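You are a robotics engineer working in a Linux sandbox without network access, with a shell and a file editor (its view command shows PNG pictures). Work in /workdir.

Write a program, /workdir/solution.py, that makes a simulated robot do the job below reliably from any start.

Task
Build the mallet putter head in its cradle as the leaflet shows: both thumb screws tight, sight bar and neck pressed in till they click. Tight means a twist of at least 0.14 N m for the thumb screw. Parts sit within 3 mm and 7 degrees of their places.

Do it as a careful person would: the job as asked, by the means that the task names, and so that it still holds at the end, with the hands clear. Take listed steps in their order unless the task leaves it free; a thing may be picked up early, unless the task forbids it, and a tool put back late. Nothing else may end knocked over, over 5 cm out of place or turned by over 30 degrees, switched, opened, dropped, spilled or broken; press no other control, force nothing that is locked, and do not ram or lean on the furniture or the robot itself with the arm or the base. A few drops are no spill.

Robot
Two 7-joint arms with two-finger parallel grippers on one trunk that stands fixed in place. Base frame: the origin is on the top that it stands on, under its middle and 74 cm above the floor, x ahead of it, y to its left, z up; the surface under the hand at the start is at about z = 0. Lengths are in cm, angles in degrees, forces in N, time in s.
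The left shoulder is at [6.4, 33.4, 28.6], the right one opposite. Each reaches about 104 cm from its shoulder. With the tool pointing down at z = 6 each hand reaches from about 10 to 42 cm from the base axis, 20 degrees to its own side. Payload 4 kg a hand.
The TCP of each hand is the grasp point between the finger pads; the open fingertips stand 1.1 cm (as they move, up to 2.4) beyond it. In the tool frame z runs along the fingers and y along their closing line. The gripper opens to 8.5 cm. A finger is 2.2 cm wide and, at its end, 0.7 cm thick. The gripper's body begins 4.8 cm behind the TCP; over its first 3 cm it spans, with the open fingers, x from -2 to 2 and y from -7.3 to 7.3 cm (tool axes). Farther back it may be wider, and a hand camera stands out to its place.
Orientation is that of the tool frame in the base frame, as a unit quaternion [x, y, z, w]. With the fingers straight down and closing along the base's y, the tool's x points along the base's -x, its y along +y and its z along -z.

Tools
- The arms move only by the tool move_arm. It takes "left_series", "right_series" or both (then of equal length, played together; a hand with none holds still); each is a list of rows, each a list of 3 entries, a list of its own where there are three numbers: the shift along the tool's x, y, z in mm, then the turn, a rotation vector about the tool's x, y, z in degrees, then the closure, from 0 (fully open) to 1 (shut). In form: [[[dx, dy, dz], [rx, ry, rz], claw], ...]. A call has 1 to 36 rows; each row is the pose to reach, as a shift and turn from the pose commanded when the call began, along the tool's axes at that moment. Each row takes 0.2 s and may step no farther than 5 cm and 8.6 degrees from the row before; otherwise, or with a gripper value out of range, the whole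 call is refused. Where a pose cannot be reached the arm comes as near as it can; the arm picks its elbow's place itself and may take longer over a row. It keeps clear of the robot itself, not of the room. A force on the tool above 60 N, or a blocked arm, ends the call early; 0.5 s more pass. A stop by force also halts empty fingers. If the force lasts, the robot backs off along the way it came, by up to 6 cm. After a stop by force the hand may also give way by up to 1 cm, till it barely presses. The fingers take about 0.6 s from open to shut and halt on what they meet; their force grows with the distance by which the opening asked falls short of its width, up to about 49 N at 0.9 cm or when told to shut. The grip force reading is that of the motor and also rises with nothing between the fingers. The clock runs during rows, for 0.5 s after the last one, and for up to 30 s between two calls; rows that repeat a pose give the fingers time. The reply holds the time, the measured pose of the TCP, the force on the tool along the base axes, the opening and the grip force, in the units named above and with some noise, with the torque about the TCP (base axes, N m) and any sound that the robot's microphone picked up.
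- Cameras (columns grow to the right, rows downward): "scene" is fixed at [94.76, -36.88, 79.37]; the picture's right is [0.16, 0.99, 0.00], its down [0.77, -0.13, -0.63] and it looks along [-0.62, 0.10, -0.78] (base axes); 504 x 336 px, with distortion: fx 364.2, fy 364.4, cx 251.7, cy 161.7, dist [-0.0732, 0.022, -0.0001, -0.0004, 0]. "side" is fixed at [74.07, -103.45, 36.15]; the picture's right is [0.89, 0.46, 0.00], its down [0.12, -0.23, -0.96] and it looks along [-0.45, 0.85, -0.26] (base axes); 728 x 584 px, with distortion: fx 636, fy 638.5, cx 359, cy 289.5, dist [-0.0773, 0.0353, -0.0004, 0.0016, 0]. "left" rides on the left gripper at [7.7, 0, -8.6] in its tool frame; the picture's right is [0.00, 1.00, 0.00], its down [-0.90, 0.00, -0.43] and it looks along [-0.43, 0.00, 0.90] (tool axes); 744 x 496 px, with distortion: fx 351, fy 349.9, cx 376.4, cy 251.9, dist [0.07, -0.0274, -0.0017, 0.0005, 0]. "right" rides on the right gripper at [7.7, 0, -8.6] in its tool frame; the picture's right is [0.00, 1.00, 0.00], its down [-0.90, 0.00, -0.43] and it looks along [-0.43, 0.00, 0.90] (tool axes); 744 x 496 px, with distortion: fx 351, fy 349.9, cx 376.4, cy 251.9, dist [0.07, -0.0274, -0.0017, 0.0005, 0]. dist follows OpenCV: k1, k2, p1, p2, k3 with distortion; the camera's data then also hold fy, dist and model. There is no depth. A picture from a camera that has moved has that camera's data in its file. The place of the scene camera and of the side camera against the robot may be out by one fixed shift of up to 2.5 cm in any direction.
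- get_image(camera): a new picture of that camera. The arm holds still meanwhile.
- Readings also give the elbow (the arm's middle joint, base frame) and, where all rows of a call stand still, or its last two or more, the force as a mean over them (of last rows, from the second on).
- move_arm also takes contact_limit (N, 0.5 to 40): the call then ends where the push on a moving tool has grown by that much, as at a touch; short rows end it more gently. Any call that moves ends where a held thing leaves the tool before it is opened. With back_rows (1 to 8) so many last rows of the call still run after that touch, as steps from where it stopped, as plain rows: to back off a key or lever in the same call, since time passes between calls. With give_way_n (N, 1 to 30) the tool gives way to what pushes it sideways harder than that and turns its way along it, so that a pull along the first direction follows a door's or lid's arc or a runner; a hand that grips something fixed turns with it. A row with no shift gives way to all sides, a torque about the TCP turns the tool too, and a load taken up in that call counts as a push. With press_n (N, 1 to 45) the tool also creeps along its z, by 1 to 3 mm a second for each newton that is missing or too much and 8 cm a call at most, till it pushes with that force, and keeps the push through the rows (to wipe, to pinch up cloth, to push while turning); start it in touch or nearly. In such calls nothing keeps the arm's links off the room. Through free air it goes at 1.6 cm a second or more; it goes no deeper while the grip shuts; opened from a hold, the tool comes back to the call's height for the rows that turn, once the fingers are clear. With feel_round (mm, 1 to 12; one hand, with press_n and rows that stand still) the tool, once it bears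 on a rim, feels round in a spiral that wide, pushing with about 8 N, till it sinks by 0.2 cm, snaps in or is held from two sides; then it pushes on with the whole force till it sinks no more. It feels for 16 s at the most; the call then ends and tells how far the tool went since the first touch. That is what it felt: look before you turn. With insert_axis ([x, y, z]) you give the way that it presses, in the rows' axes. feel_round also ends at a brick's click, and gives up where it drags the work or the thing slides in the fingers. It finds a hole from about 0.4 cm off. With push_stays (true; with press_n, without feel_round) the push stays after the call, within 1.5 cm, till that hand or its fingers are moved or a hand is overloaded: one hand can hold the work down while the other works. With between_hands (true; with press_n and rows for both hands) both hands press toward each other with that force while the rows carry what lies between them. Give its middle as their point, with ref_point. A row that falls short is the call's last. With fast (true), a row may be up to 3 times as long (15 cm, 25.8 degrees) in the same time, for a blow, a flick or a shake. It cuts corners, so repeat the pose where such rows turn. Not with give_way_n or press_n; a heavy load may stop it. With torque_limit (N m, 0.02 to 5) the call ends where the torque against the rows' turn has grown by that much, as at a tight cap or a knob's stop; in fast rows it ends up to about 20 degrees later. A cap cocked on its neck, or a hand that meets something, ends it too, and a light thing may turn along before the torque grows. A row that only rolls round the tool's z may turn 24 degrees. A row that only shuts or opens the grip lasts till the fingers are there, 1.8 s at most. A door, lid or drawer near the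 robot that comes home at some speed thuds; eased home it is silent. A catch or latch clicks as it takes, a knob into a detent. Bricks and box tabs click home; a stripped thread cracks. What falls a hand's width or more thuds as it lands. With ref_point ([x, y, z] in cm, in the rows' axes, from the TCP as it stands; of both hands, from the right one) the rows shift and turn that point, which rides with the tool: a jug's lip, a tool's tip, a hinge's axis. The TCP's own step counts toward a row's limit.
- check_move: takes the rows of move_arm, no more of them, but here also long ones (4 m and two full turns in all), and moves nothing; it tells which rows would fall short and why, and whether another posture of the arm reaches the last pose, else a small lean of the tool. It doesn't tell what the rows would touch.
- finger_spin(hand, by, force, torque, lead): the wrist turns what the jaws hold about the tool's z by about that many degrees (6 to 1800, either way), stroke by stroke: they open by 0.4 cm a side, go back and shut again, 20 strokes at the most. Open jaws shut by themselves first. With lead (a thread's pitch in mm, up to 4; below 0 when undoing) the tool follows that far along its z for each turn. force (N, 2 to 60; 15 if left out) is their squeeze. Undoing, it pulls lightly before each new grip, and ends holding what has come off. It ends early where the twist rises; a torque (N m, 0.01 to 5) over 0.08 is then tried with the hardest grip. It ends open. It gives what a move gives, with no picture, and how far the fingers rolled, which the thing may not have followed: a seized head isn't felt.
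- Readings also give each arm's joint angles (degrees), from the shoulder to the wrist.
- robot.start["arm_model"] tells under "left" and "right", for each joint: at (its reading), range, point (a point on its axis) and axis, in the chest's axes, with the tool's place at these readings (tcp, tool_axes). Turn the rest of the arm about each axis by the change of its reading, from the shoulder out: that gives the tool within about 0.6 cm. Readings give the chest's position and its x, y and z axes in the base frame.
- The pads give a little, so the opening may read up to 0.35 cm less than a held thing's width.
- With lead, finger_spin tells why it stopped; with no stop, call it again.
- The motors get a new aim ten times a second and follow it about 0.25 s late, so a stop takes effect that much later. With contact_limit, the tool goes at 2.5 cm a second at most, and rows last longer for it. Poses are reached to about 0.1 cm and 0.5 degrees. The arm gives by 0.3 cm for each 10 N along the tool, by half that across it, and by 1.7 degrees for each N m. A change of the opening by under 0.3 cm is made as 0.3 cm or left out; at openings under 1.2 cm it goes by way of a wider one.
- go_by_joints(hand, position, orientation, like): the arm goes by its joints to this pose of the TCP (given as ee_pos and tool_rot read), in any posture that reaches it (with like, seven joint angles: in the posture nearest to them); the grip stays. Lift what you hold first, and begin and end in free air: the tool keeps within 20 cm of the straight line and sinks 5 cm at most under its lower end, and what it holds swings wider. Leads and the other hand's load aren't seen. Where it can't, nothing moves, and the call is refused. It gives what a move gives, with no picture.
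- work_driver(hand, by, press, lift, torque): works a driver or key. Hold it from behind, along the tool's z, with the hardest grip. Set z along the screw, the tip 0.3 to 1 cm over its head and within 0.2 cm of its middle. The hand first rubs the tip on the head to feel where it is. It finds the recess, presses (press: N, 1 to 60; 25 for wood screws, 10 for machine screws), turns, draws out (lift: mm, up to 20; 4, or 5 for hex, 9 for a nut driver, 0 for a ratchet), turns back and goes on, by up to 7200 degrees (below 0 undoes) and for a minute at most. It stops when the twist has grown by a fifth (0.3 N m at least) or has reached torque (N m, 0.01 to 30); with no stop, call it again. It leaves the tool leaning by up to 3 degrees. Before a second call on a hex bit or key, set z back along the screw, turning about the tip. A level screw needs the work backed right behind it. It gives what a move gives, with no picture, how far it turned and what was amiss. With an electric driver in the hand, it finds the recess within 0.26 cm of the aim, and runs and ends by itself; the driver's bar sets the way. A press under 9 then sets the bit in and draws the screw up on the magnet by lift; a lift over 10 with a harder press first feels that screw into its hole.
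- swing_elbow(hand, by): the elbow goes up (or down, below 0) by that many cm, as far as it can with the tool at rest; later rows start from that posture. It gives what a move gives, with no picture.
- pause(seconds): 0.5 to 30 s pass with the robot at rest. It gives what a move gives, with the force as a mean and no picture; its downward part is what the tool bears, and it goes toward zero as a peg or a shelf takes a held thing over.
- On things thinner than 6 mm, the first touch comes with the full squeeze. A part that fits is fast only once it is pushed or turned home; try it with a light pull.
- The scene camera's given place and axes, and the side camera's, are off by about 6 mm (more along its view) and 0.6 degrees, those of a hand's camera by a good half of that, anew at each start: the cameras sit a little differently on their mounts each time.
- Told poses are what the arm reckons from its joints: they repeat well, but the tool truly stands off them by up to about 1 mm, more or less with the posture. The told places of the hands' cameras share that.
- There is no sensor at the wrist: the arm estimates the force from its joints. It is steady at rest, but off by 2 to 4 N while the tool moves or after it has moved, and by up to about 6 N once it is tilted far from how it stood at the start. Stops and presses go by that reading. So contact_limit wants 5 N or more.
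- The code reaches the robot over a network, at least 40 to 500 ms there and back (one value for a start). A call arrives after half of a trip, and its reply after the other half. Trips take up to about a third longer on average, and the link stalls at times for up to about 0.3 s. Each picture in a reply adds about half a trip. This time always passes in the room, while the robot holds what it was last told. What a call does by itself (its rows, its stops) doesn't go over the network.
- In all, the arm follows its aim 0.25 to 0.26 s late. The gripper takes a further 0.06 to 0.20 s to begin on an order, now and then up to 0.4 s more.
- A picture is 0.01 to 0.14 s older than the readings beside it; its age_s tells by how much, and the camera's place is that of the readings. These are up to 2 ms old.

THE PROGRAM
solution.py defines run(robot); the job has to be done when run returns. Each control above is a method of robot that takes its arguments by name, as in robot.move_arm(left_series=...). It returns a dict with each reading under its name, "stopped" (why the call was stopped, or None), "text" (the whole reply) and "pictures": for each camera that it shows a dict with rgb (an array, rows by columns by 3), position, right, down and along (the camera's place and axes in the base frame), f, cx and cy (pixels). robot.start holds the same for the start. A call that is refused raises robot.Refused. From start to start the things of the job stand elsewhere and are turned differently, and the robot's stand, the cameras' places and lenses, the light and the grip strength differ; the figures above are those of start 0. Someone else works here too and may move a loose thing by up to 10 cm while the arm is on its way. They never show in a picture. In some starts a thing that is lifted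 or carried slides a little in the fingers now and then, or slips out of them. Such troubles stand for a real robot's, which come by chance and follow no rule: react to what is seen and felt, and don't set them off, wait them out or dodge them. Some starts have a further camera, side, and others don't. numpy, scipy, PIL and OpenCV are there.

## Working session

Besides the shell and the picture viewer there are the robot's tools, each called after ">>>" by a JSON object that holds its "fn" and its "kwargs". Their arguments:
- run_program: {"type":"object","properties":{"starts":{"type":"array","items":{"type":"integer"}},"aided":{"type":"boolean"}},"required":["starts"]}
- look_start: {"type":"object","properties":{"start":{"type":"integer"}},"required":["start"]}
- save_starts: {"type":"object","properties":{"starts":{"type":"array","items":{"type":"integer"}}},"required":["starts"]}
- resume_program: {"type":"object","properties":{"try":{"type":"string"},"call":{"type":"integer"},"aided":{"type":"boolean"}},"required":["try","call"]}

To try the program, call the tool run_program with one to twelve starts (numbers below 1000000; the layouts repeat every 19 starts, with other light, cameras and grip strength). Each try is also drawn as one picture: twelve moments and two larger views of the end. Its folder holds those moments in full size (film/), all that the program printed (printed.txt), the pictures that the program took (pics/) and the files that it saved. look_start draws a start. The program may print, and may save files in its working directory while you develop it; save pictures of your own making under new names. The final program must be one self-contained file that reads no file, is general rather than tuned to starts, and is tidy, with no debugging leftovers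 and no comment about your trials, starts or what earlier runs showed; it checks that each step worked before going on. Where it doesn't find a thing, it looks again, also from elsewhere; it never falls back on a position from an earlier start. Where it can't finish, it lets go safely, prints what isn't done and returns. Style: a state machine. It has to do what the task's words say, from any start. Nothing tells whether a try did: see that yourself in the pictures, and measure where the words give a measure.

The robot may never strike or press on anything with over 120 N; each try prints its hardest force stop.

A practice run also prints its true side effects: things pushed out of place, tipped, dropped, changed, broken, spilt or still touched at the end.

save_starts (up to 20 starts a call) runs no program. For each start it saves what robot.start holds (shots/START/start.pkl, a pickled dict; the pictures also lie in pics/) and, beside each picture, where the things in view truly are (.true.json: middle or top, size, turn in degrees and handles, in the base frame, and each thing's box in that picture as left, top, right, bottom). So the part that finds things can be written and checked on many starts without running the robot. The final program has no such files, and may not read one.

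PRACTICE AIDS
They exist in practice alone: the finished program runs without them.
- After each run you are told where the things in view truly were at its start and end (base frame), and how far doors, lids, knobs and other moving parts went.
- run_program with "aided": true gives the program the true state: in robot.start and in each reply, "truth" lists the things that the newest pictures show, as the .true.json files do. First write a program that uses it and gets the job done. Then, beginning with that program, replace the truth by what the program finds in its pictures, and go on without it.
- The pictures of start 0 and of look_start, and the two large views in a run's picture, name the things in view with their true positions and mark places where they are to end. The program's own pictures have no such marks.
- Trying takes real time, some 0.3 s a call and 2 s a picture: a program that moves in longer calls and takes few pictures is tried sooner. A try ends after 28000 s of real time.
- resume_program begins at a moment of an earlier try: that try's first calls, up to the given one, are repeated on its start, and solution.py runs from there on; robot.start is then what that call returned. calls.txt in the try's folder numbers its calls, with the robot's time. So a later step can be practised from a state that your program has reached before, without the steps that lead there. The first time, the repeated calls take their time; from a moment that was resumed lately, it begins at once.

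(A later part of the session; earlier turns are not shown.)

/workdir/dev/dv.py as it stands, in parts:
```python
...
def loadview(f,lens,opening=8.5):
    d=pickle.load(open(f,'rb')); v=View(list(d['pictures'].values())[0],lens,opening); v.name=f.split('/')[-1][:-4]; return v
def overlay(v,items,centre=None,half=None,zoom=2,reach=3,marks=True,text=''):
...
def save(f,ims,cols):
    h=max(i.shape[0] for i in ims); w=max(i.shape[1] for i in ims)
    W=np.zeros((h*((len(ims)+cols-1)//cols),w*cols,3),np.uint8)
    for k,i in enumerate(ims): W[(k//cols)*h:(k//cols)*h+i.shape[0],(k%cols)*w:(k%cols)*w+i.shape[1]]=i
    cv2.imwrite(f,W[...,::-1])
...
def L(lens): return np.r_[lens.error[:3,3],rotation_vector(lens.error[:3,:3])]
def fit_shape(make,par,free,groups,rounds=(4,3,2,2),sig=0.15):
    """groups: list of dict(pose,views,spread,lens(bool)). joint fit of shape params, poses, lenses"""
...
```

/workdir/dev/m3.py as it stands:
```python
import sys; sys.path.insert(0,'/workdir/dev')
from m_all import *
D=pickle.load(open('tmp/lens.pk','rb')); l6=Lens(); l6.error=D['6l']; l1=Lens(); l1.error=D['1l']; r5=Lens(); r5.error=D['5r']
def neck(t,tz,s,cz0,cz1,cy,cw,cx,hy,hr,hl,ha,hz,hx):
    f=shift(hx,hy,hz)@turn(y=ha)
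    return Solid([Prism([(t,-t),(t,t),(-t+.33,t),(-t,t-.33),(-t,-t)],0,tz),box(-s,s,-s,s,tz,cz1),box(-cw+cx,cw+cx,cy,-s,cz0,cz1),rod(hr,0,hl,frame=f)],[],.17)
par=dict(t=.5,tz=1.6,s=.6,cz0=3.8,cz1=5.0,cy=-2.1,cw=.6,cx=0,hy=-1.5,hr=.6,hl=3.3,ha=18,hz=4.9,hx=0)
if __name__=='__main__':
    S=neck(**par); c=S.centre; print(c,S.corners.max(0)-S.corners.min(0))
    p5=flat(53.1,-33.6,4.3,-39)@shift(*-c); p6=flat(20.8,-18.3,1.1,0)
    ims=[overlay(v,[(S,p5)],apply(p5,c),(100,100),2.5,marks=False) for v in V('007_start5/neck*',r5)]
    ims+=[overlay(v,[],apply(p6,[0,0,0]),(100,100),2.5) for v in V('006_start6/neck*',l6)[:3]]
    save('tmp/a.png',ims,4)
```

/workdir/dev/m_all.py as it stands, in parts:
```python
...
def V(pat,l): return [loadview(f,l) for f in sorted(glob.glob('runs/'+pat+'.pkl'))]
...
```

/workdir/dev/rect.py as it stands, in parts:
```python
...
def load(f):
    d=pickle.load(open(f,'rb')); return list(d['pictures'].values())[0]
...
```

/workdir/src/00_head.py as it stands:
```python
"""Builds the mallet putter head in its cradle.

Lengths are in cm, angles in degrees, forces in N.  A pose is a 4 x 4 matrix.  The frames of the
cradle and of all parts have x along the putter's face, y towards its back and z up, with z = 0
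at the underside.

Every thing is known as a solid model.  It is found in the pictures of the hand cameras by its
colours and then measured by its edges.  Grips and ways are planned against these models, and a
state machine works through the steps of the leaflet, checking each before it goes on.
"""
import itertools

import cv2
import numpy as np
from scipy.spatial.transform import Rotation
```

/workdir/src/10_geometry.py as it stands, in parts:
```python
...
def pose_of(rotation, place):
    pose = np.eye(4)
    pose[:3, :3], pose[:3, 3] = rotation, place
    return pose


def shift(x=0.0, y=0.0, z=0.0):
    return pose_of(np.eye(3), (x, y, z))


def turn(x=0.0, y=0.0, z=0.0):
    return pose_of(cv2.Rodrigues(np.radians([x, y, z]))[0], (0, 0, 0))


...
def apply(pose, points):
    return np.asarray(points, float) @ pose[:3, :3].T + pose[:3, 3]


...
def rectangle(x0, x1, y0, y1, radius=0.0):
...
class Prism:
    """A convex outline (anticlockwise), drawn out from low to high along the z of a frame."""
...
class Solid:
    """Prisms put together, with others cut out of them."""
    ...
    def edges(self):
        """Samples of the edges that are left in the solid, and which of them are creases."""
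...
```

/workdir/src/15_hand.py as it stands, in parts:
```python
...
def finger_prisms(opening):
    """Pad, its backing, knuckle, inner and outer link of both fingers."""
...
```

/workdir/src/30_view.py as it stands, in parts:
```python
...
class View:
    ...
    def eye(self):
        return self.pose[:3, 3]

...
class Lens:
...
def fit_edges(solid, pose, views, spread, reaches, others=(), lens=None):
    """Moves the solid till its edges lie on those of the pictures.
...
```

View /workdir/tmp/a.png

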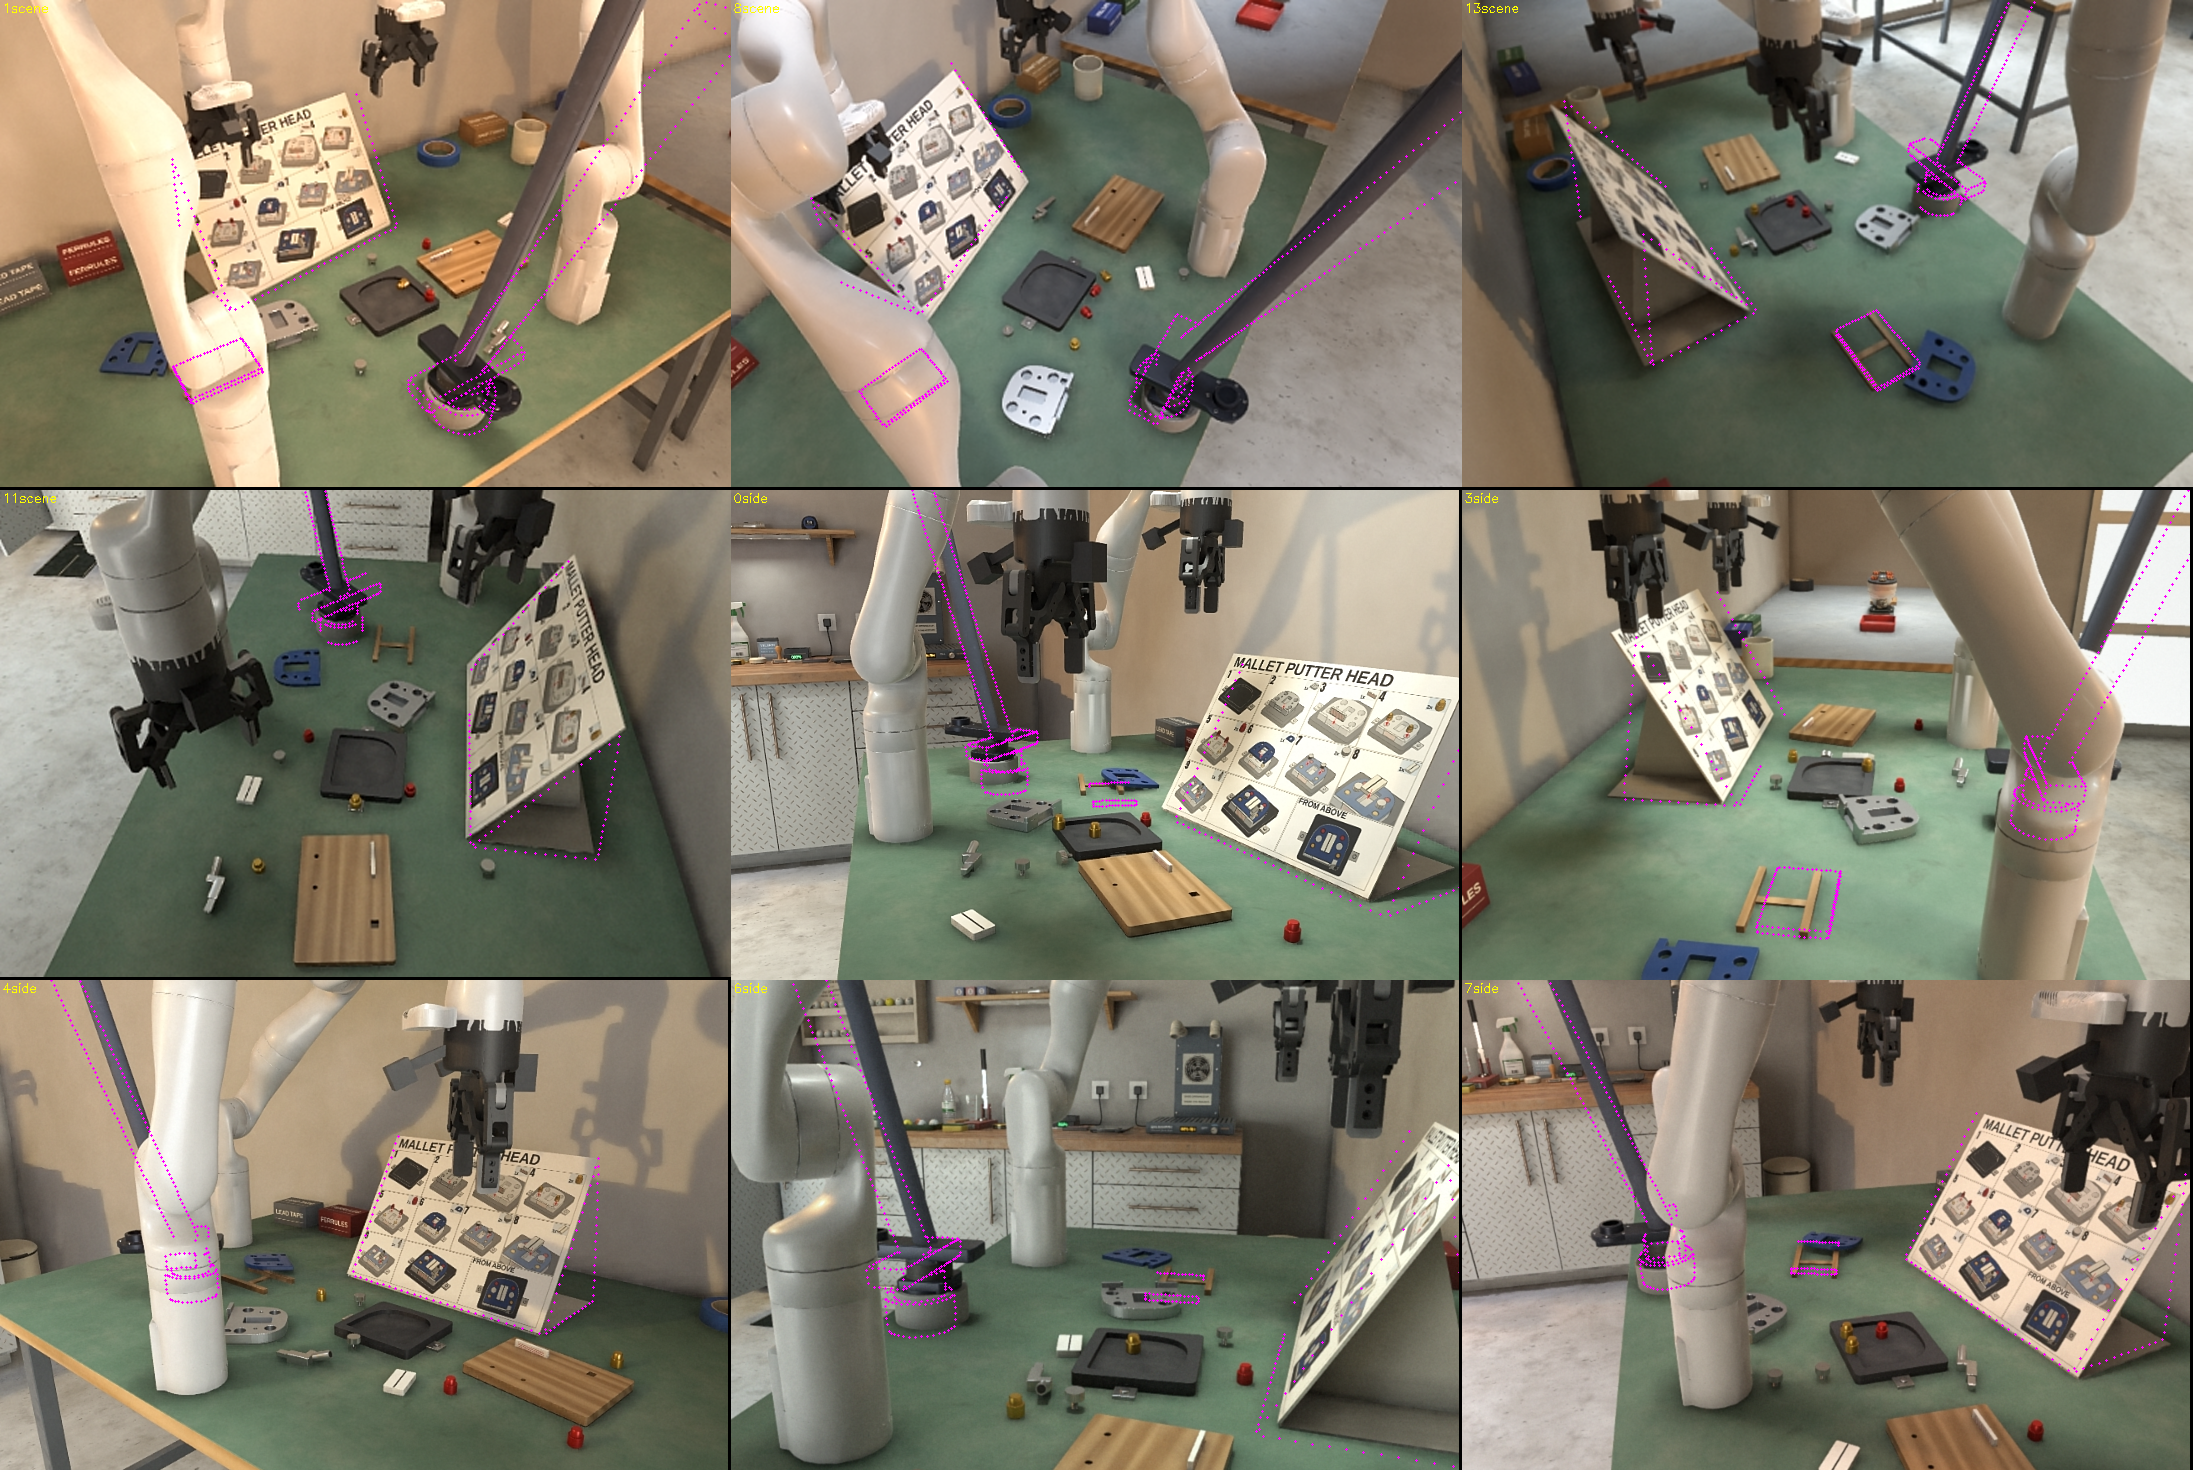

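```bash
cd /workdir
python3 - <<'E'
import pickle,numpy as np
np.set_printoptions(linewidth=200,suppress=True,precision=2)
for s in list(range(19))+[19,21,1007,500003]:
    d=pickle.load(open(f'shots/{s}/start.pkl','rb'))
    print(s,d['left_ee_pos'],np.round(d['left_joint angles']),d['right_ee_pos'],np.round(d['right_joint angles']),d['chest position'])
for h in('left','right'):
  m=d['arm_model'][h]
  for k in m: print(k,m[k])
print(d.keys())
E
cat > dev/m7.py <<'E'
import sys; sys.path.insert(0,'/workdir/dev')
from m3 import *
ims=[]
for f,l,o in (('006_start6/hand_c0.3',l6,5.95),('006_start6/hand_c0.8',l6,1.7),('007_start5/insert_51_0',r5,8.5),('005_start1/crown_0_0',l1,8.5)):
    v=loadview('runs/'+f+'.pkl',l,o); v.clear[:]=1
    v.rgb=(255*(v.rgb/255.)**.6).astype(np.uint8)
    S=Solid(finger_prisms(o),[],.2)
    ims.append(overlay(v,[(S,v.tool)],apply(v.tool,[0,0,.2]),(250,125),2,marks=False))
save('tmp/a.png',ims,2)
E
python3 dev/m7.py
```

```text
0 [45.32, -7.63, 34.84] [ 46.  37.   0.  47.  -0.  96. 134.] [42.14, -46.45, 28.93] [  27.   18.   63.   98.  -16.   74. -140.] [-0.0, -0.02, 28.59]
1 [42.37, 17.83, 28.32] [ -8.  18. -40.  95.  12.  72. 145.] [42.36, -17.89, 34.63] [-12.  16. -46.  86.  12.  83. 146.] [0.0, -0.0, 28.58]
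2 [45.81, 4.18, 24.67] [ 25.  29. -17.  81.   9.  71. 137.] [44.21, -49.44, 30.75] [   9.   18.   44.   90.  -12.   78. -144.] [0.0, -0.0, 28.58]
3 [53.92, 6.67, 30.09] [ 17.  36. -24.  60.  14.  86. 142.] [53.63, -36.48, 28.16] [  29.   31.   55.   81.  -25.   81. -153.] [-0.01, 0.01, 28.56]
4 [54.06, -5.2, 30.35] [ 38.  46.   0.  38.  -0.  96. 142.] [39.09, -47.67, 30.23] [  18.   10.   50.  100.   -8.   74. -146.] [0.02, -0.01, 28.58]
5 [54.19, -4.16, 29.43] [ 36.  45.  -6.  42.   4.  93. 141.] [40.65, -46.3, 29.39] [  22.   13.   54.   99.  -11.   73. -146.] [0.0, 0.01, 28.59]
6 [45.3, 7.85, 32.62] [ 18.  23. -23.  75.   9.  83. 140.] [48.22, -31.45, 29.48] [-41.  31. -69.  88.  30.  81. 150.] [-0.0, 0.0, 28.58]
7 [37.63, -1.09, 34.2] [ 34.  23. -21.  73.   8.  86. 126.] [39.45, -57.28, 31.56] [ -20.   15.   22.   88.   -6.   78. -138.] [-0.01, 0.0, 28.58]
8 [54.09, 5.21, 29.87] [ 19.  37. -24.  58.  14.  87. 141.] [51.96, -39.56, 29.48] [  29.   30.   62.   83.  -27.   83. -147.] [0.02, 0.01, 28.58]
9 [40.55, 21.67, 32.15] [-38.  29. -85.  94.  29.  85. 130.] [43.31, -15.54, 33.97] [ -6.  19. -44.  83.  13.  83. 142.] [-0.01, 0.02, 28.58]
10 [37.33, -4.76, 34.62] [ 50.  25.  -0.  67.   0.  88. 130.] [39.84, -54.6, 29.57] [  -9.   14.   30.   94.   -8.   74. -139.] [0.01, -0.0, 28.59]
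11 [45.34, -7.78, 34.8] [ 48.  37.   4.  46.  -2.  97. 136.] [44.78, -47.99, 30.4] [  16.   20.   52.   90.  -16.   78. -142.] [0.02, -0.0, 28.56]
12 [37.45, -3.3, 25.05] [ 42.  26. -10.  83.   5.  71. 127.] [38.51, -51.98, 33.25] [  -8.    9.   27.   92.   -4.   79. -145.] [0.01, -0.01, 28.58]
13 [36.65, 8.74, 33.1] [ 24.  12. -18.  89.   4.  80. 138.] [49.55, -31.78, 26.81] [-42.  47. -88.  89.  47.  89. 135.] [0.01, -0.01, 28.59]
14 [45.43, 7.07, 25.86] [ 17.  27. -25.  84.  11.  72. 137.] [41.52, -42.09, 30.16] [  47.   24.   88.  100.  -25.   80. -135.] [0.0, 0.02, 28.58]
15 [54.3, -0.72, 29.6] [ 30.  42. -13.  48.   9.  91. 141.] [45.89, -40.67, 33.55] [  39.   23.   74.   88.  -22.   86. -144.] [0.0, 0.01, 28.58]
16 [45.79, 4.12, 26.35] [ 28.  28. -13.  79.   6.  74. 139.] [46.84, -45.28, 31.88] [  24.   23.   61.   86.  -20.   83. -143.] [0.01, 0.02, 28.57]
17 [37.57, 2.13, 27.54] [ 26.  22. -26.  87.  10.  73. 126.] [39.84, -46.28, 28.61] [   9.   10.   36.  101.   -6.   71. -151.] [-0.0, 0.02, 28.59]
18 [54.34, -0.92, 29.89] [ 30.  42. -12.  48.   8.  91. 141.] [45.98, -49.91, 28.15] [   8.   22.   44.   90.  -15.   75. -142.] [0.01, -0.02, 28.6]
19 [37.15, -5.96, 24.6] [ 47.  29.  -7.  80.   4.  72. 126.] [45.84, -52.38, 27.22] [  -1.   22.   36.   89.  -13.   73. -141.] [0.0, -0.0, 28.58]
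21 [37.61, -0.94, 26.94] [ 49.  23.   3.  85.  -1.  73. 134.] [50.76, -46.43, 25.8] [  15.   29.   50.   87.  -23.   75. -142.] [-0.0, -0.0, 28.57]
1007 [53.73, -7.99, 32.13] [ 41.  50.   2.  26.  -2. 104. 140.] [43.66, -46.49, 28.99] [  24.   20.   60.   95.  -18.   75. -141.] [-0.0, 0.02, 28.56]
500003 [54.27, -3.1, 29.83] [ 28.  45. -24.  43.  17.  94. 135.] [42.93, -45.73, 30.65] [  19.   15.   49.   94.  -11.   76. -148.] [0.01, 0.01, 28.58]
at [28.39, 45.27, -24.12, 43.14, 16.93, 93.99, 135.34]
range [[-175.0, 175.0], [-126.0, 126.0], [-175.0, 175.0], [2.0, 145.0], [-175.0, 175.0], [-117.0, 117.0], [-175.0, 175.0]]
point [[6.0, 33.0, -12.83], [6.26, 33.47, 0.0], [19.71, 26.93, 14.81], [32.42, 19.4, 29.8], [46.77, 4.36, 31.45], [54.27, -3.08, 32.2], [54.27, -3.1, 15.45]]
axis [[0.0, 0.0, -1.0], [0.4755, 0.8797, 0.0], [0.6249, -0.3378, 0.7038], [0.687, 0.6662, -0.2903], [0.7096, -0.7011, 0.0703], [0.7028, 0.7114, 0.0002], [0.0006, -0.0003, -1.0]]
slides [False, False, False, False, False, False, False]
tcp [54.28, -3.1, 1.25]
tool_axes [[-1.0, -0.0002, -0.0006], [-0.0002, 1.0, -0.0003], [0.0006, -0.0003, -1.0]]
at [19.02, 14.61, 49.25, 94.34, -11.36, 76.29, -147.96]
range [[-175.0, 175.0], [-126.0, 126.0], [-175.0, 175.0], [2.0, 145.0], [-175.0, 175.0], [-117.0, 117.0], [-175.0, 175.0]]
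point [[6.0, -33.0, -12.83], [6.18, -33.51, 0.0], [11.4, -32.38, 20.36], [16.73, -30.11, 40.6], [34.2, -40.3, 35.53], [42.93, -45.74, 33.01], [42.93, -45.72, 16.27]]
axis [[0.0, 0.0, 1.0], [-0.3258, 0.9454, 0.0], [-0.2385, -0.0822, -0.9677], [0.4804, 0.856, -0.1911], [-0.8235, 0.5152, 0.2374], [0.5304, 0.8477, 0.0001], [0.0002, -0.0003, 1.0]]
slides [False, False, False, False, False, False, False]
tcp [42.93, -45.72, 2.06]
tool_axes [[-1.0, -0.0001, 0.0002], [-0.0001, 1.0, 0.0003], [-0.0002, 0.0003, -1.0]]
dict_keys(['stopped', 'text', 'time', 'left_ee_pos', 'left_tool_rot', 'left_force', 'left_ft_torque', 'left_opening', 'left_finger_force', 'left_joint angles', 'left_elbow', 'right_ee_pos', 'right_tool_rot', 'right_force', 'right_ft_torque', 'right_opening', 'right_finger_force', 'right_joint angles', 'right_elbow', 'chest position', 'chest axes', 'pictures', 'arm_model'])
```

View /workdir/tmp/a.png

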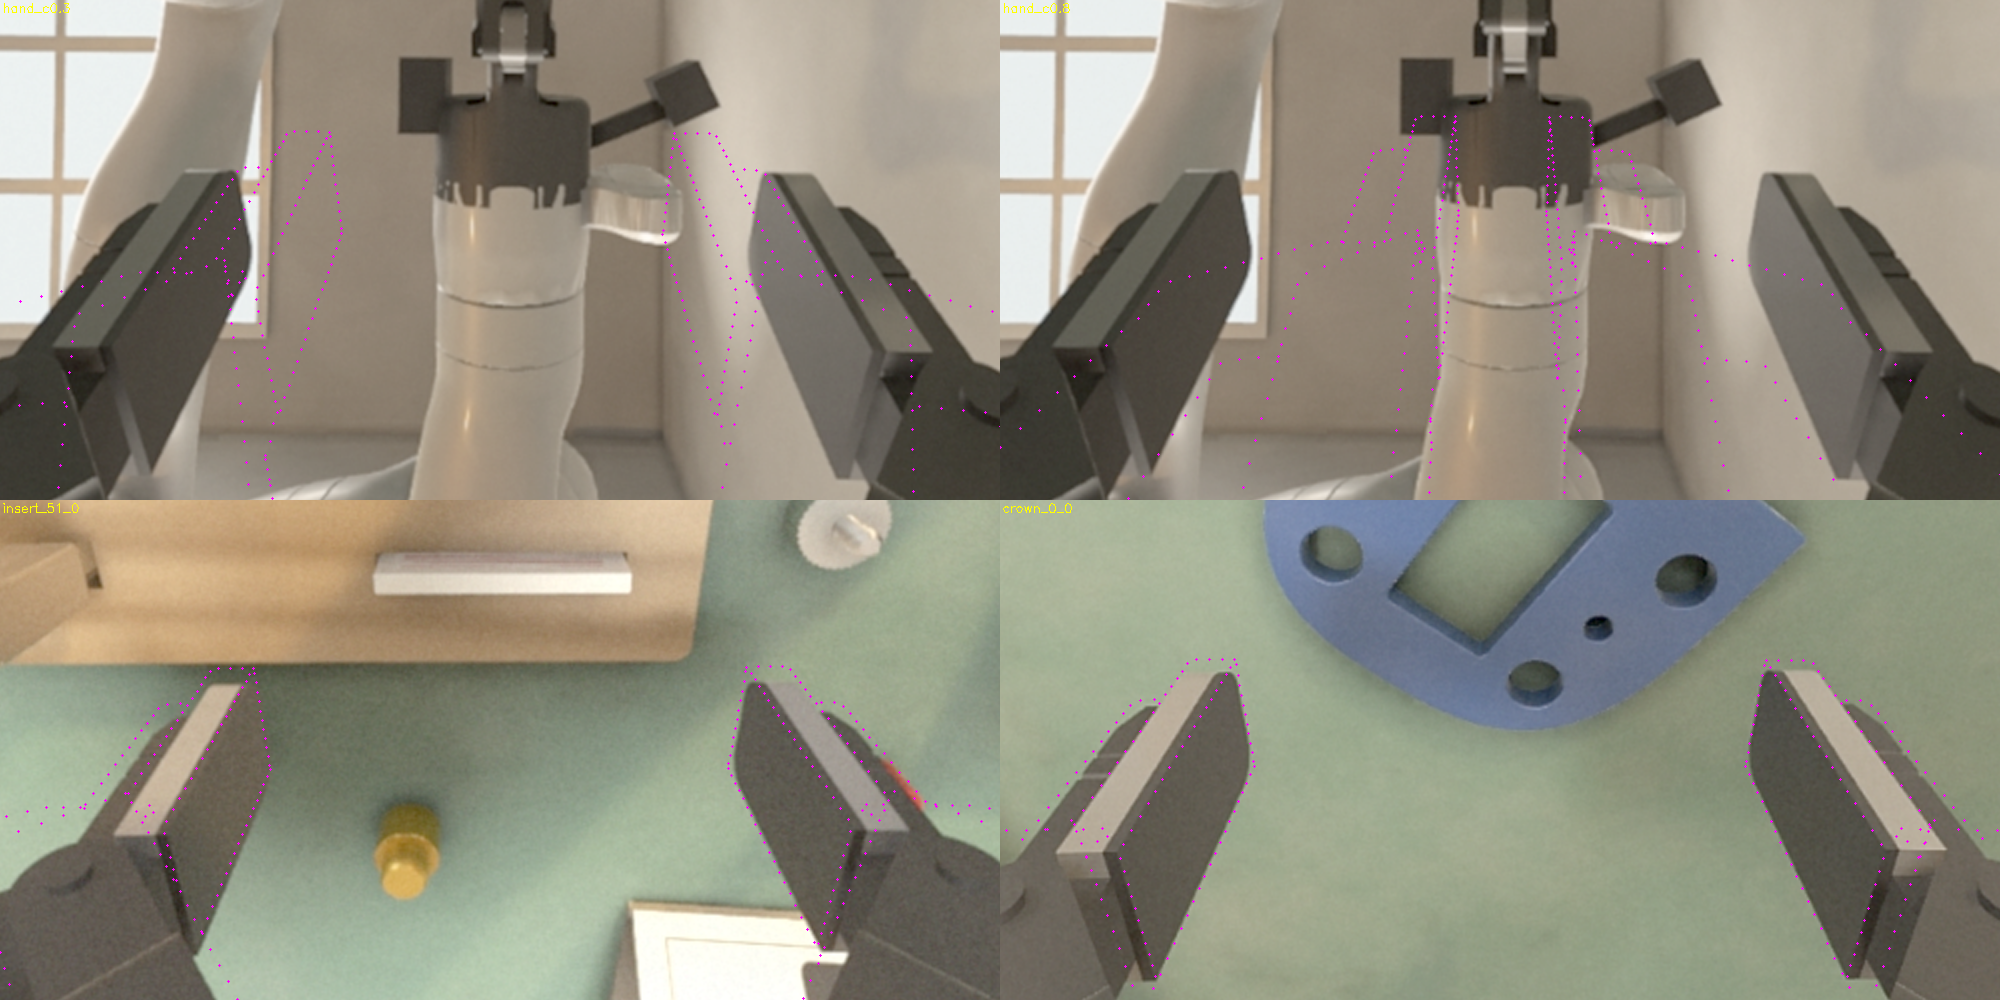

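```bash
cd /workdir && cat > dev/m8.py <<'E'
import sys; sys.path.insert(0,'/workdir/dev')
from m3 import *
def pads(y,t,hw,z,ln,r,rub):
    out=[]
    for side in (0,180):
        f=turn(z=side)@turn(x=-90)
        o=rectangle(-hw,hw,-z,-z+ln,r); o=np.vstack([[hw,-z+ln],[-hw,-z+ln],o[8:]])
        out.append(Prism(o,y,y+t,f))
    return Solid(out,[],.1713)
par=dict(y=4.25,t=.7,hw=1.1,z=1.1,ln=3.75,r=.3,rub=.1)
def FV(pat,l):
    vs=V(pat,l)
    for v in vs:
        v.told=MOUNT.copy(); v.tool=np.eye(4); v.clear[:]=1; v.clear[-4:]=0
    return vs
G=[dict(pose=np.eye(4),views=FV(p,l),spread=[.2]*3+[.01]*3) for p,l in (('005_start1/[cb]r*',l1),('007_start6/cr*',l6),('007_start5/[ci][rn]*',r5))]
par,S=fit_shape(pads,par,['y','t','hw','ln','r'],G,(5,4,3,3,2,2,2))
ims=[]
for g in G:
    print(P(g['pose'])); v=g['views'][0]; v.rgb=(255*(v.rgb/255.)**.6).astype(np.uint8)
    for s in (-1,1): ims.append(overlay(v,[(S,g['pose'])],[0,s*4.4,-1],(65,90),5))
save('tmp/a.png',ims[:2]+ims[4:5],3)
E
python3 dev/m8.py
```

```text
median |gap| 0.16 {'y': '4.253(0.037)', 't': '0.656(0.006)', 'hw': '1.094(0.010)', 'ln': '3.727(0.033)', 'r': '0.513(0.012)'}
[0.033 -0.010 -0.021 | yaw -0.10 tilt 0.09]
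[0.029 -0.025 -0.009 | yaw 0.00 tilt 0.01]
[-0.076 0.048 -0.023 | yaw -0.03 tilt 0.02]
```

View /workdir/tmp/a.png

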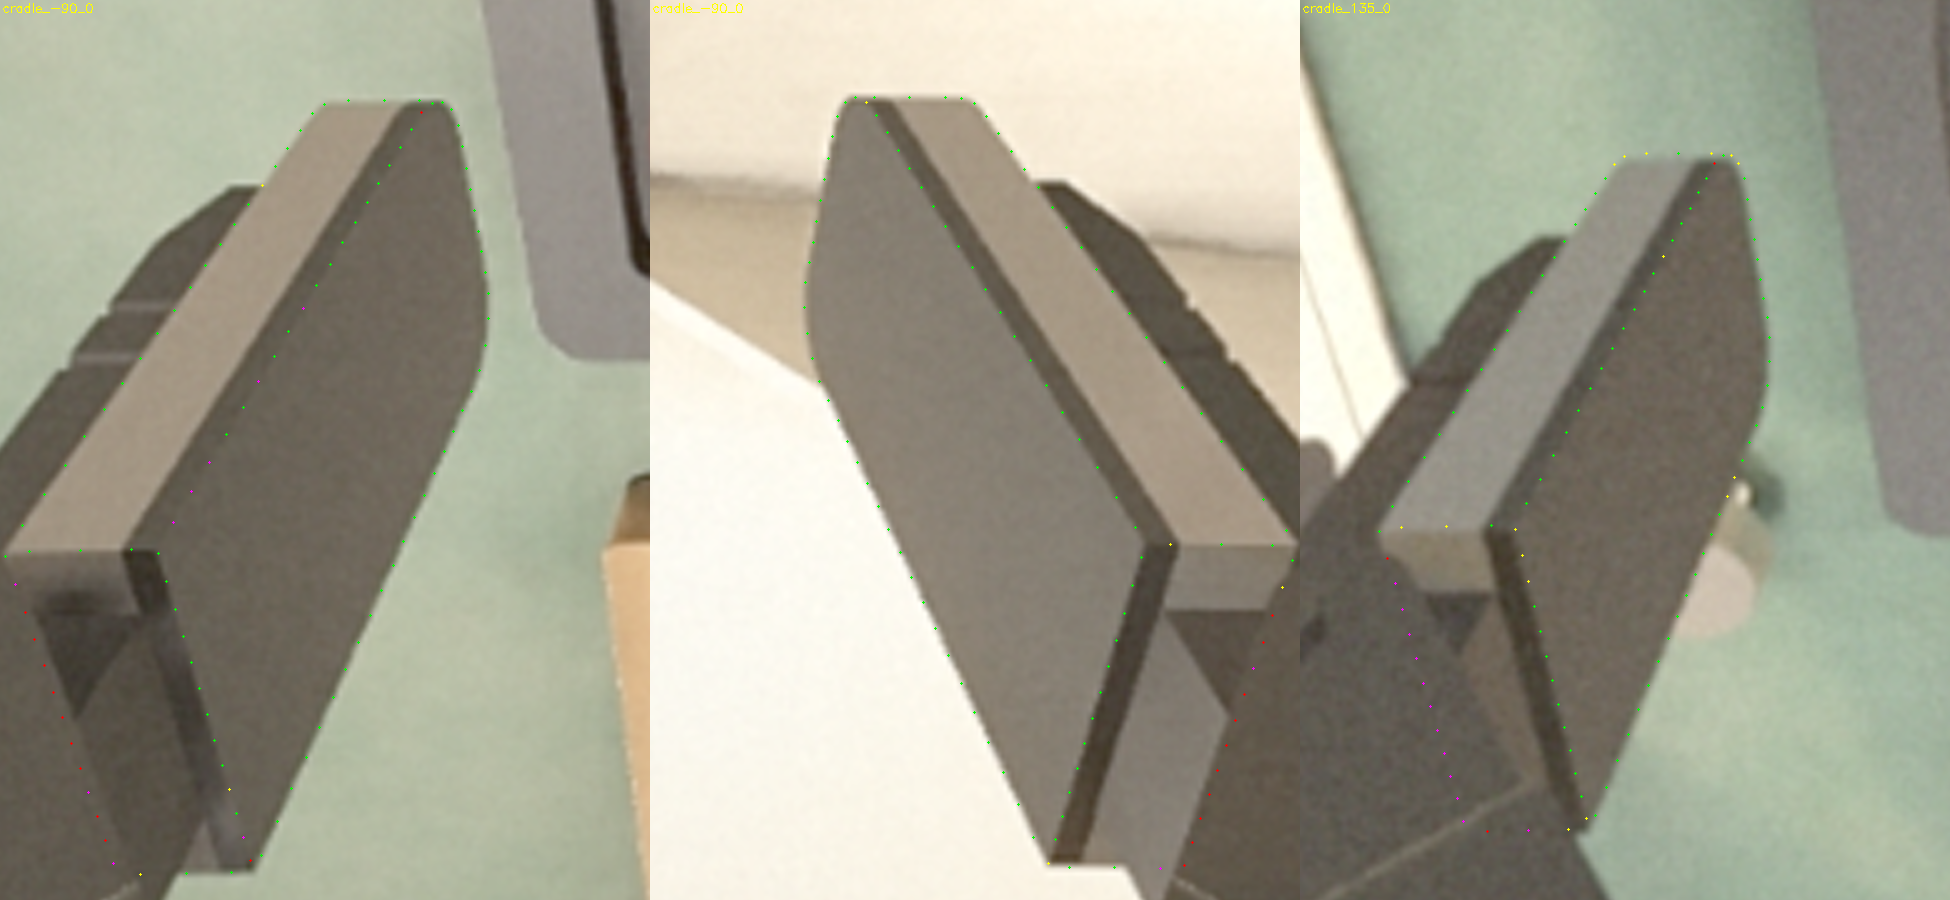

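```bash
cd /workdir && cat > src/15_hand.py <<'E'


# ------------------------------------------------------------------------------------------------
# The hand, in the tool frame
# ------------------------------------------------------------------------------------------------

FULL_OPENING = 8.5
WRIST = 31.0
DOWN = turn(y=180)
MOUNT = pose_of(np.array([[0, -0.9021, -0.4315], [1, 0, 0], [0, -0.4315, 0.9021]]), (7.7, 0, -8.6))
HAND_BALLS = np.array([(0, 0, -8.8, 4.1), (0, 0, -12, 4.2), (0, 0, -16, 4.3), (0, 0, -20, 4.5),
                       (0, 0, -24, 4.5), (0, 0, -28, 4.8), (0, 0, -WRIST, 5.2),
                       (0, 2.6, -6.8, 2.2), (0, -2.6, -6.8, 2.2), (0, 0, -6.8, 2.2),
                       (-4.3, 0, -9.7, 2.3), (-4.3, 0, -11.4, 2.3), (8.2, 0, -10.2, 2.6),
                       (5.6, 3, -15.7, 2.6), (5.6, -3, -15.7, 2.6), (5.6, 0, -15.7, 2.6)])


def tip_reach(opening):
    """How far the fingertips stand beyond the TCP."""
    return np.sqrt(5.75 ** 2 - (opening / 2 - 0.55) ** 2) - 3.3


def lean_of(tools):
    """How far tools lean from straight down."""
    return np.degrees(np.arccos(np.clip(-tools[..., 2, 2], -1, 1)))


def finger_prisms(opening):
    """Pad, its backing, knuckle, inner and outer link of both fingers."""
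    y, z = opening / 2, tip_reach(opening)
    outlines = (([(y, z - 3.75), (y + 0.7, z - 3.75), (y + 0.7, z), (y, z)], 1.1),
                ([(y + 0.7, z - 3.8), (y + 1.4, z - 3.8), (y + 1.35, z - 0.65), (y + 0.7, z - 0.6)], 0.8),
                ([(y + 0.1, z - 5.4), (y + 3.2, z - 5.6), (y + 3.1, z - 4.4), (y + 1.4, z - 3.7),
                  (y + 0.1, z - 3.7)], 1.4),
                ([(0.6, -7.6), (1.6, -8.4), (y + 1.3, z - 4.9), (y + 0.1, z - 4.1)], 1.95),
                ([(0.4 * y + 3.4, z - 10.6), (0.4 * y + 5.4, z - 10.6), (y + 3.2, z - 5.0),
                  (y + 1.9, z - 5.0)], 1.4))
    return [Prism(outline, -half, half, turn(z=side) @ turn(y=90) @ turn(z=90))
            for side in (0, 180) for outline, half in outlines]


def open_pads():
    """The pads of the open hand as its camera sees them: rubber on a plate, with round corners."""
    y, z = FULL_OPENING / 2, tip_reach(FULL_OPENING)
    outline = np.vstack([[(1.1, 3.73 - z), (-1.1, 3.73 - z)], rectangle(-1.1, 1.1, -z, 3, 0.51)[8:]])
    return Solid([Prism(outline, y, y + 0.655, turn(z=side) @ turn(x=-90)) for side in (0, 180)])


@functools.lru_cache(maxsize=None)
def hand_balls(opening):
    """Balls (x, y, z, radius) that cover the hand; mere points near the fingertips."""
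    y, z = opening / 2, tip_reach(opening)
    balls = [(x, y + out, z - back, 0) for x in np.linspace(-1.1, 1.1, 5)
             for out, back in ((0, 0), (0.7, 0), (0, 0.7), (0, 1.5), (0, 2.6), (0, 3.7))]
    balls += [(x, y + 0.7, z - back, 0) for x in (-1.1, 1.1) for back in (0.7, 1.5, 2.6)]
    balls += [(x, y + 1.35, z - back, 0) for x in (-0.75, 0, 0.75) for back in (0.65, 1.5, 2.6)]
    balls += [(x, y + out, z - 4.8, 1.0) for x in (-0.8, 0.8) for out in (1.0, 2.3)]
    balls += [(0, y + 2.2, z - 6.3, 1.5), (0, 0.6 * y + 3.5, z - 8.6, 1.7)]
    balls = np.array(balls)
    return np.vstack([HAND_BALLS, balls, balls * (1, -1, 1, 1)])


def carried(poses, balls):
    """The balls as they lie at each of the poses."""
    poses = np.asarray(poses).reshape(-1, 4, 4)
    centres = balls[:, :3] @ poses[:, :3, :3].transpose(0, 2, 1) + poses[:, None, :3, 3]
    return np.concatenate([centres, np.broadcast_to(balls[:, 3:], centres.shape[:2] + (1,))], -1)
E
cat > src/20_models.py <<'E'


# ------------------------------------------------------------------------------------------------
# The things of the job
# ------------------------------------------------------------------------------------------------

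class Pinch:
    """Where the pads may meet a part: the middle between them, the turn of their closing line
    from the part's y, the width there, and how far the open jaws may clear the part."""

    def __init__(self, point, azimuth, width, slack=1.6, cost=0.0):
        self.point, self.azimuth, self.width = point, azimuth, width
        self.slack, self.cost = slack, cost


class Kind:
    """A sort of thing.  rests: how it can lie on a flat top.  spins: the turns that leave it
    looking the same.  colour: of the faces that point up."""

    def __init__(self, name, solid, colour, rests=(np.eye(4),), spins=(0,), pinches=()):
        self.name, self.solid, self.colour, self.pinches = name, solid, colour, pinches
        self.spins = np.array([turn(z=spin) for spin in spins])
        self.round = len(spins) > 4
        self.rests = []
        for rest in rests:
            corners, centre = apply(rest, solid.corners), apply(rest, solid.centre)
            self.rests.append(shift(-centre[0], -centre[1], -corners[:, 2].min()) @ rest)
        points = solid.edges()[0][:, 0]
        points = points[np.unique(np.round(points / 0.6), axis=0, return_index=True)[1]]
        self.balls = np.c_[points, np.zeros(len(points))]


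FRONT_POCKETS = ((-4.1, -1.8), (4.1, -1.8))
REAR_POCKETS = ((-3.1, 2.8), (3.1, 2.8))
SCREW_HOLES = ((-3.3, 0.5), (3.3, 0.5))
SOCKET = (4.0, -3.7)
BLOCK_SOCKET = (4.5, 3.9)
BLOCK_SLOT = (-5.0, 4.05)
ALL_ROUND = range(0, 360, 15)


def keyed_square(half, x=0.0, y=0.0):
    return np.array([(1, -1), (1, 1), (-0.35, 1), (-1, 0.35), (-1, -1)]) * half + (x, y)


def weight_kind(name, colour):
    return Kind(name, Solid([rod(0.9, 0, 1.35), rod(0.61, 1.35, 2.15)], step=0.18), colour,
                (np.eye(4), turn(y=90), turn(y=180)), ALL_ROUND,
                [Pinch((0, 0, 1.9), 0, 1.22, 1.8), Pinch((0, 0, 1.05), 0, 1.8)])


CRADLE = Kind("cradle", Solid(
    [box(-7.19, 7.19, -6.68, 6.68, 0, 1.6, 0.8), box(-9.33, 9.33, -1.66, 0.67, 0, 0.45)]
    + [rod(0.46, 0.45, 0.7, x, -0.45) for x in (-8.43, 8.43)],
    [Prism(dee(5.7, -5.2, -1.3, 5.2, 2.8), 0.8, 1.6)]), "black")

LEAFLET = Kind("leaflet", Solid(
    [Prism([(-9.65, 0), (9.65, 0), (4.2, 26.5)], -21, 21, turn(y=90) @ turn(z=90))], step=1.0), "white")

BLOCK = Kind("parts block", Solid(
    [box(-9.5, 9.5, -6.5, 6.5, 0, 1.4, 0.3)],
    [box(-0.57, 0.57, -0.57, 0.57, 0.2, 1.4, frame=shift(*BLOCK_SOCKET)),
     box(-2.78, 2.78, -0.29, 0.29, 0.2, 1.4, frame=shift(*BLOCK_SLOT)),
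     rod(0.33, 0.2, 1.4, -6, -4.15), rod(0.33, 0.2, 1.4, -1, -4.15)]), "wood")

REST = Kind("crown rest", Solid(
    [box(-6.2, 6.2, 3.1, 4.1, 0, 1), box(-6.2, 6.2, -4.1, -3.1, 0, 1), box(-0.5, 0.5, -3.5, 3.5, 0, 0.6)]),
    "wood", spins=(0, 180))

BODY = Kind("mallet body", Solid(
    [Prism(dee(5.6, -4.42, -1.3, 5.1, 2.8), 0, 1.8), box(-5.6, 5.6, -5.1, -4.42, 0, 2.6, 0.2)],
    [box(-2.77, 2.77, -4.95, -4.39, 0.4, 2.6), box(-2.42, 2.42, -5.1, -4.95, 0.4, 2.6),
     box(-1.2, 1.2, -1.9, 2.7, 0.4, 1.8, 0.3), Prism(keyed_square(0.55, *SOCKET), 0.4, 1.8)]
    + [rod(0.95, 0.4, 1.8, *place) for place in FRONT_POCKETS + REAR_POCKETS]
    + [rod(0.325, 0.5, 1.8, *place) for place in SCREW_HOLES]), "steel",
    pinches=[Pinch((x, -0.2, 1.45), 90, 4.4, 1.0) for x in (-3.4, 3.4)])

CROWN = Kind("crown plate", Solid(
    [Prism(dee(5.6, -4.32, -1.3, 5.08, 2.8), 0, 0.8)],
    [box(-1.51, 1.51, -2.21, 3.01, 0, 0.8, 0.15), box(3.41, 4.6, -4.4, -3.1, 0, 0.8)]
    + [rod(0.75, 0, 0.8, *place) for place in FRONT_POCKETS + REAR_POCKETS]
    + [rod(0.38, 0, 0.8, *place) for place in SCREW_HOLES]), "blue",
    pinches=[Pinch((x, -0.6, 0.5), 90, 4.09, 1.4) for x in (-3.555, 3.555)]
    + [Pinch((0, 4.045, 0.5), 0, 2.07, 1.6, 1.0)])

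INSERT = Kind("face insert", Solid([box(-2.7, 2.7, -0.24, 0.24, 0, 2.2)], step=0.18), "white",
              (np.eye(4), turn(x=90)), (0, 180),
              [Pinch((0, 0, 1.9), 0, 0.48, 2.0), Pinch((0, 0, 1.5), 90, 5.4, 1.6, 1.0)])

BRASS = weight_kind("brass weight", "brass")

RED = weight_kind("red weight", "red")

SCREW = Kind("thumb screw", Solid([rod(0.3, 0, 1.1), rod(0.99, 1.1, 2.05)], step=0.18), "steel",
             (np.eye(4), turn(y=90), turn(y=180), turn(y=57.5)), ALL_ROUND,
             [Pinch((0, 0, 1.65), 0, 2.0)])

BAR = Kind("sight bar", Solid([box(-1.45, 1.45, -2.55, 2.55, 0, 1, 0.1)],
                              [box(-0.1, 0.1, -2.42, 2.42, 0.97, 1)], step=0.18), "white",
           (np.eye(4), turn(y=90), turn(y=180)), (0, 180),
           [Pinch((0, 0, 0.8), 90, 2.9), Pinch((0, 0, 0.8), 0, 5.1, cost=0.5)])

NECK = Kind("putter neck", Solid(
    [Prism(keyed_square(0.5), 0, 1.8), box(-0.64, 0.64, -0.64, 0.64, 1.8, 4.8),
     box(-0.64, 0.64, -2.03, 0.64, 4.28, 5.25),
     rod(0.62, 0, 3.0, frame=shift(0, -1.38, 5.15) @ turn(y=18))], step=0.18), "steel",
    (turn(y=-90), turn(x=-90), turn(y=78)),
    pinches=[Pinch((0, -0.7, 4.8), 0, 2.68), Pinch((0, -0.3, 4.7), 90, 1.28, 3.0, 0.5)])

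STOCK = {BLOCK: 1, REST: 1, BODY: 1, CROWN: 1, BRASS: 2, RED: 2, BAR: 1, NECK: 1, SCREW: 2, INSERT: 1}

POLE = Solid([rod(4.9, 0, 8), box(-12, 7.5, -3.3, 3.3, 7.5, 11.5),
              rod(2.4, 0, 120, frame=shift(0.5, 0, 10) @ turn(y=-16))])


class Thing:
    def __init__(self, kind, pose):
        self.kind, self.pose = kind, pose

    @property
    def centre(self):
        return apply(self.pose, self.kind.solid.centre)
E
python3 - <<'E'
import re
p='/workdir/src/30_view.py'; s=open(p).read()
s=re.sub(r'MOUNT = .*\n\n\n','',s); open(p,'w').write(s)
p='/workdir/src/00_head.py'; s=open(p).read()
s=s.replace('import itertools','import functools\nimport itertools'); open(p,'w').write(s)
E
cat > dev/t1.py <<'E'
import sys; sys.path.insert(0,'/workdir/dev')
from dv import *
print([(k.name,len(k.balls)) for k in STOCK], len(hand_balls(3.)))
# pad-only calibration
D=pickle.load(open('tmp/lens.pk','rb')); PADS=open_pads()
for pat,key in (('005_start1/[cb]*','1l'),('007_start6/[cb]*','6l'),('007_start5/[cin]*','5r'),('006_start6/neck*','6l')):
    fs=sorted(glob.glob('runs/'+pat+'.pkl')); l=Lens(); l.error=D[key]; print(key,L(l))
    for sub in (fs[:1],fs[1:2],fs[2:5],fs):
        l=Lens(); vs=[loadview(f,l) for f in sub]
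        for v in vs: v.told=MOUNT.copy(); v.clear[3:-3,3:-3]=1
        p,sc=fit_edges(PADS,np.eye(4),vs,[1e-4]*6,(30,20,14,9,6,4,3,2,2),lens=l); print('  ',len(sub),L(l),round(sc,2))
E
python3 dev/t1.py
```

```text
[('parts block', 298), ('crown rest', 222), ('mallet body', 401), ('crown plate', 276), ('brass weight', 52), ('red weight', 52), ('sight bar', 59), ('putter neck', 103), ('thumb screw', 39), ('face insert', 28)] 118
1l [-0.07   0.065  0.238  0.101  0.196 -0.046]
   1 [-0.032  0.086  0.278  0.101  0.125  0.182] 0.78
   1 [-0.045  0.076  0.282  0.037  0.194  0.166] 0.71
   3 [-0.035  0.083  0.275  0.094  0.144  0.178] 0.78
   14 [-0.038  0.088  0.275  0.119  0.158  0.175] 0.78
6l [ 0.221  0.051  0.154  0.409 -0.172 -0.244]
   1 [ 0.235  0.062  0.184  0.341 -0.136 -0.301] 0.71
   1 [ 0.227  0.041  0.185  0.201 -0.087 -0.258] 0.73
   3 [ 0.265  0.067  0.181  0.369 -0.257 -0.233] 0.73
   8 [ 0.254  0.076  0.179  0.423 -0.211 -0.245] 0.71
5r [-0.298  0.52  -0.591 -0.349  0.177  0.15 ]
   1 [-0.302  0.392 -0.427 -0.127 -0.046  0.216] 0.53
   1 [-0.328  0.288 -0.209 -0.142  0.042  0.107] 0.36
   3 [-0.306  0.465 -0.598 -0.184  0.089  0.437] 0.71
   17 [-0.303  0.476 -0.602 -0.12   0.077  0.439] 0.72
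6l [ 0.221  0.051  0.154  0.409 -0.172 -0.244]
   1 [ 0.228  0.058  0.186  0.328 -0.098 -0.286] 0.79
   1 [ 0.245  0.049  0.193  0.247 -0.163 -0.248] 0.66
   3 [ 0.254  0.068  0.182  0.366 -0.217 -0.244] 0.69
   5 [ 0.249  0.079  0.179  0.439 -0.192 -0.259] 0.71
```

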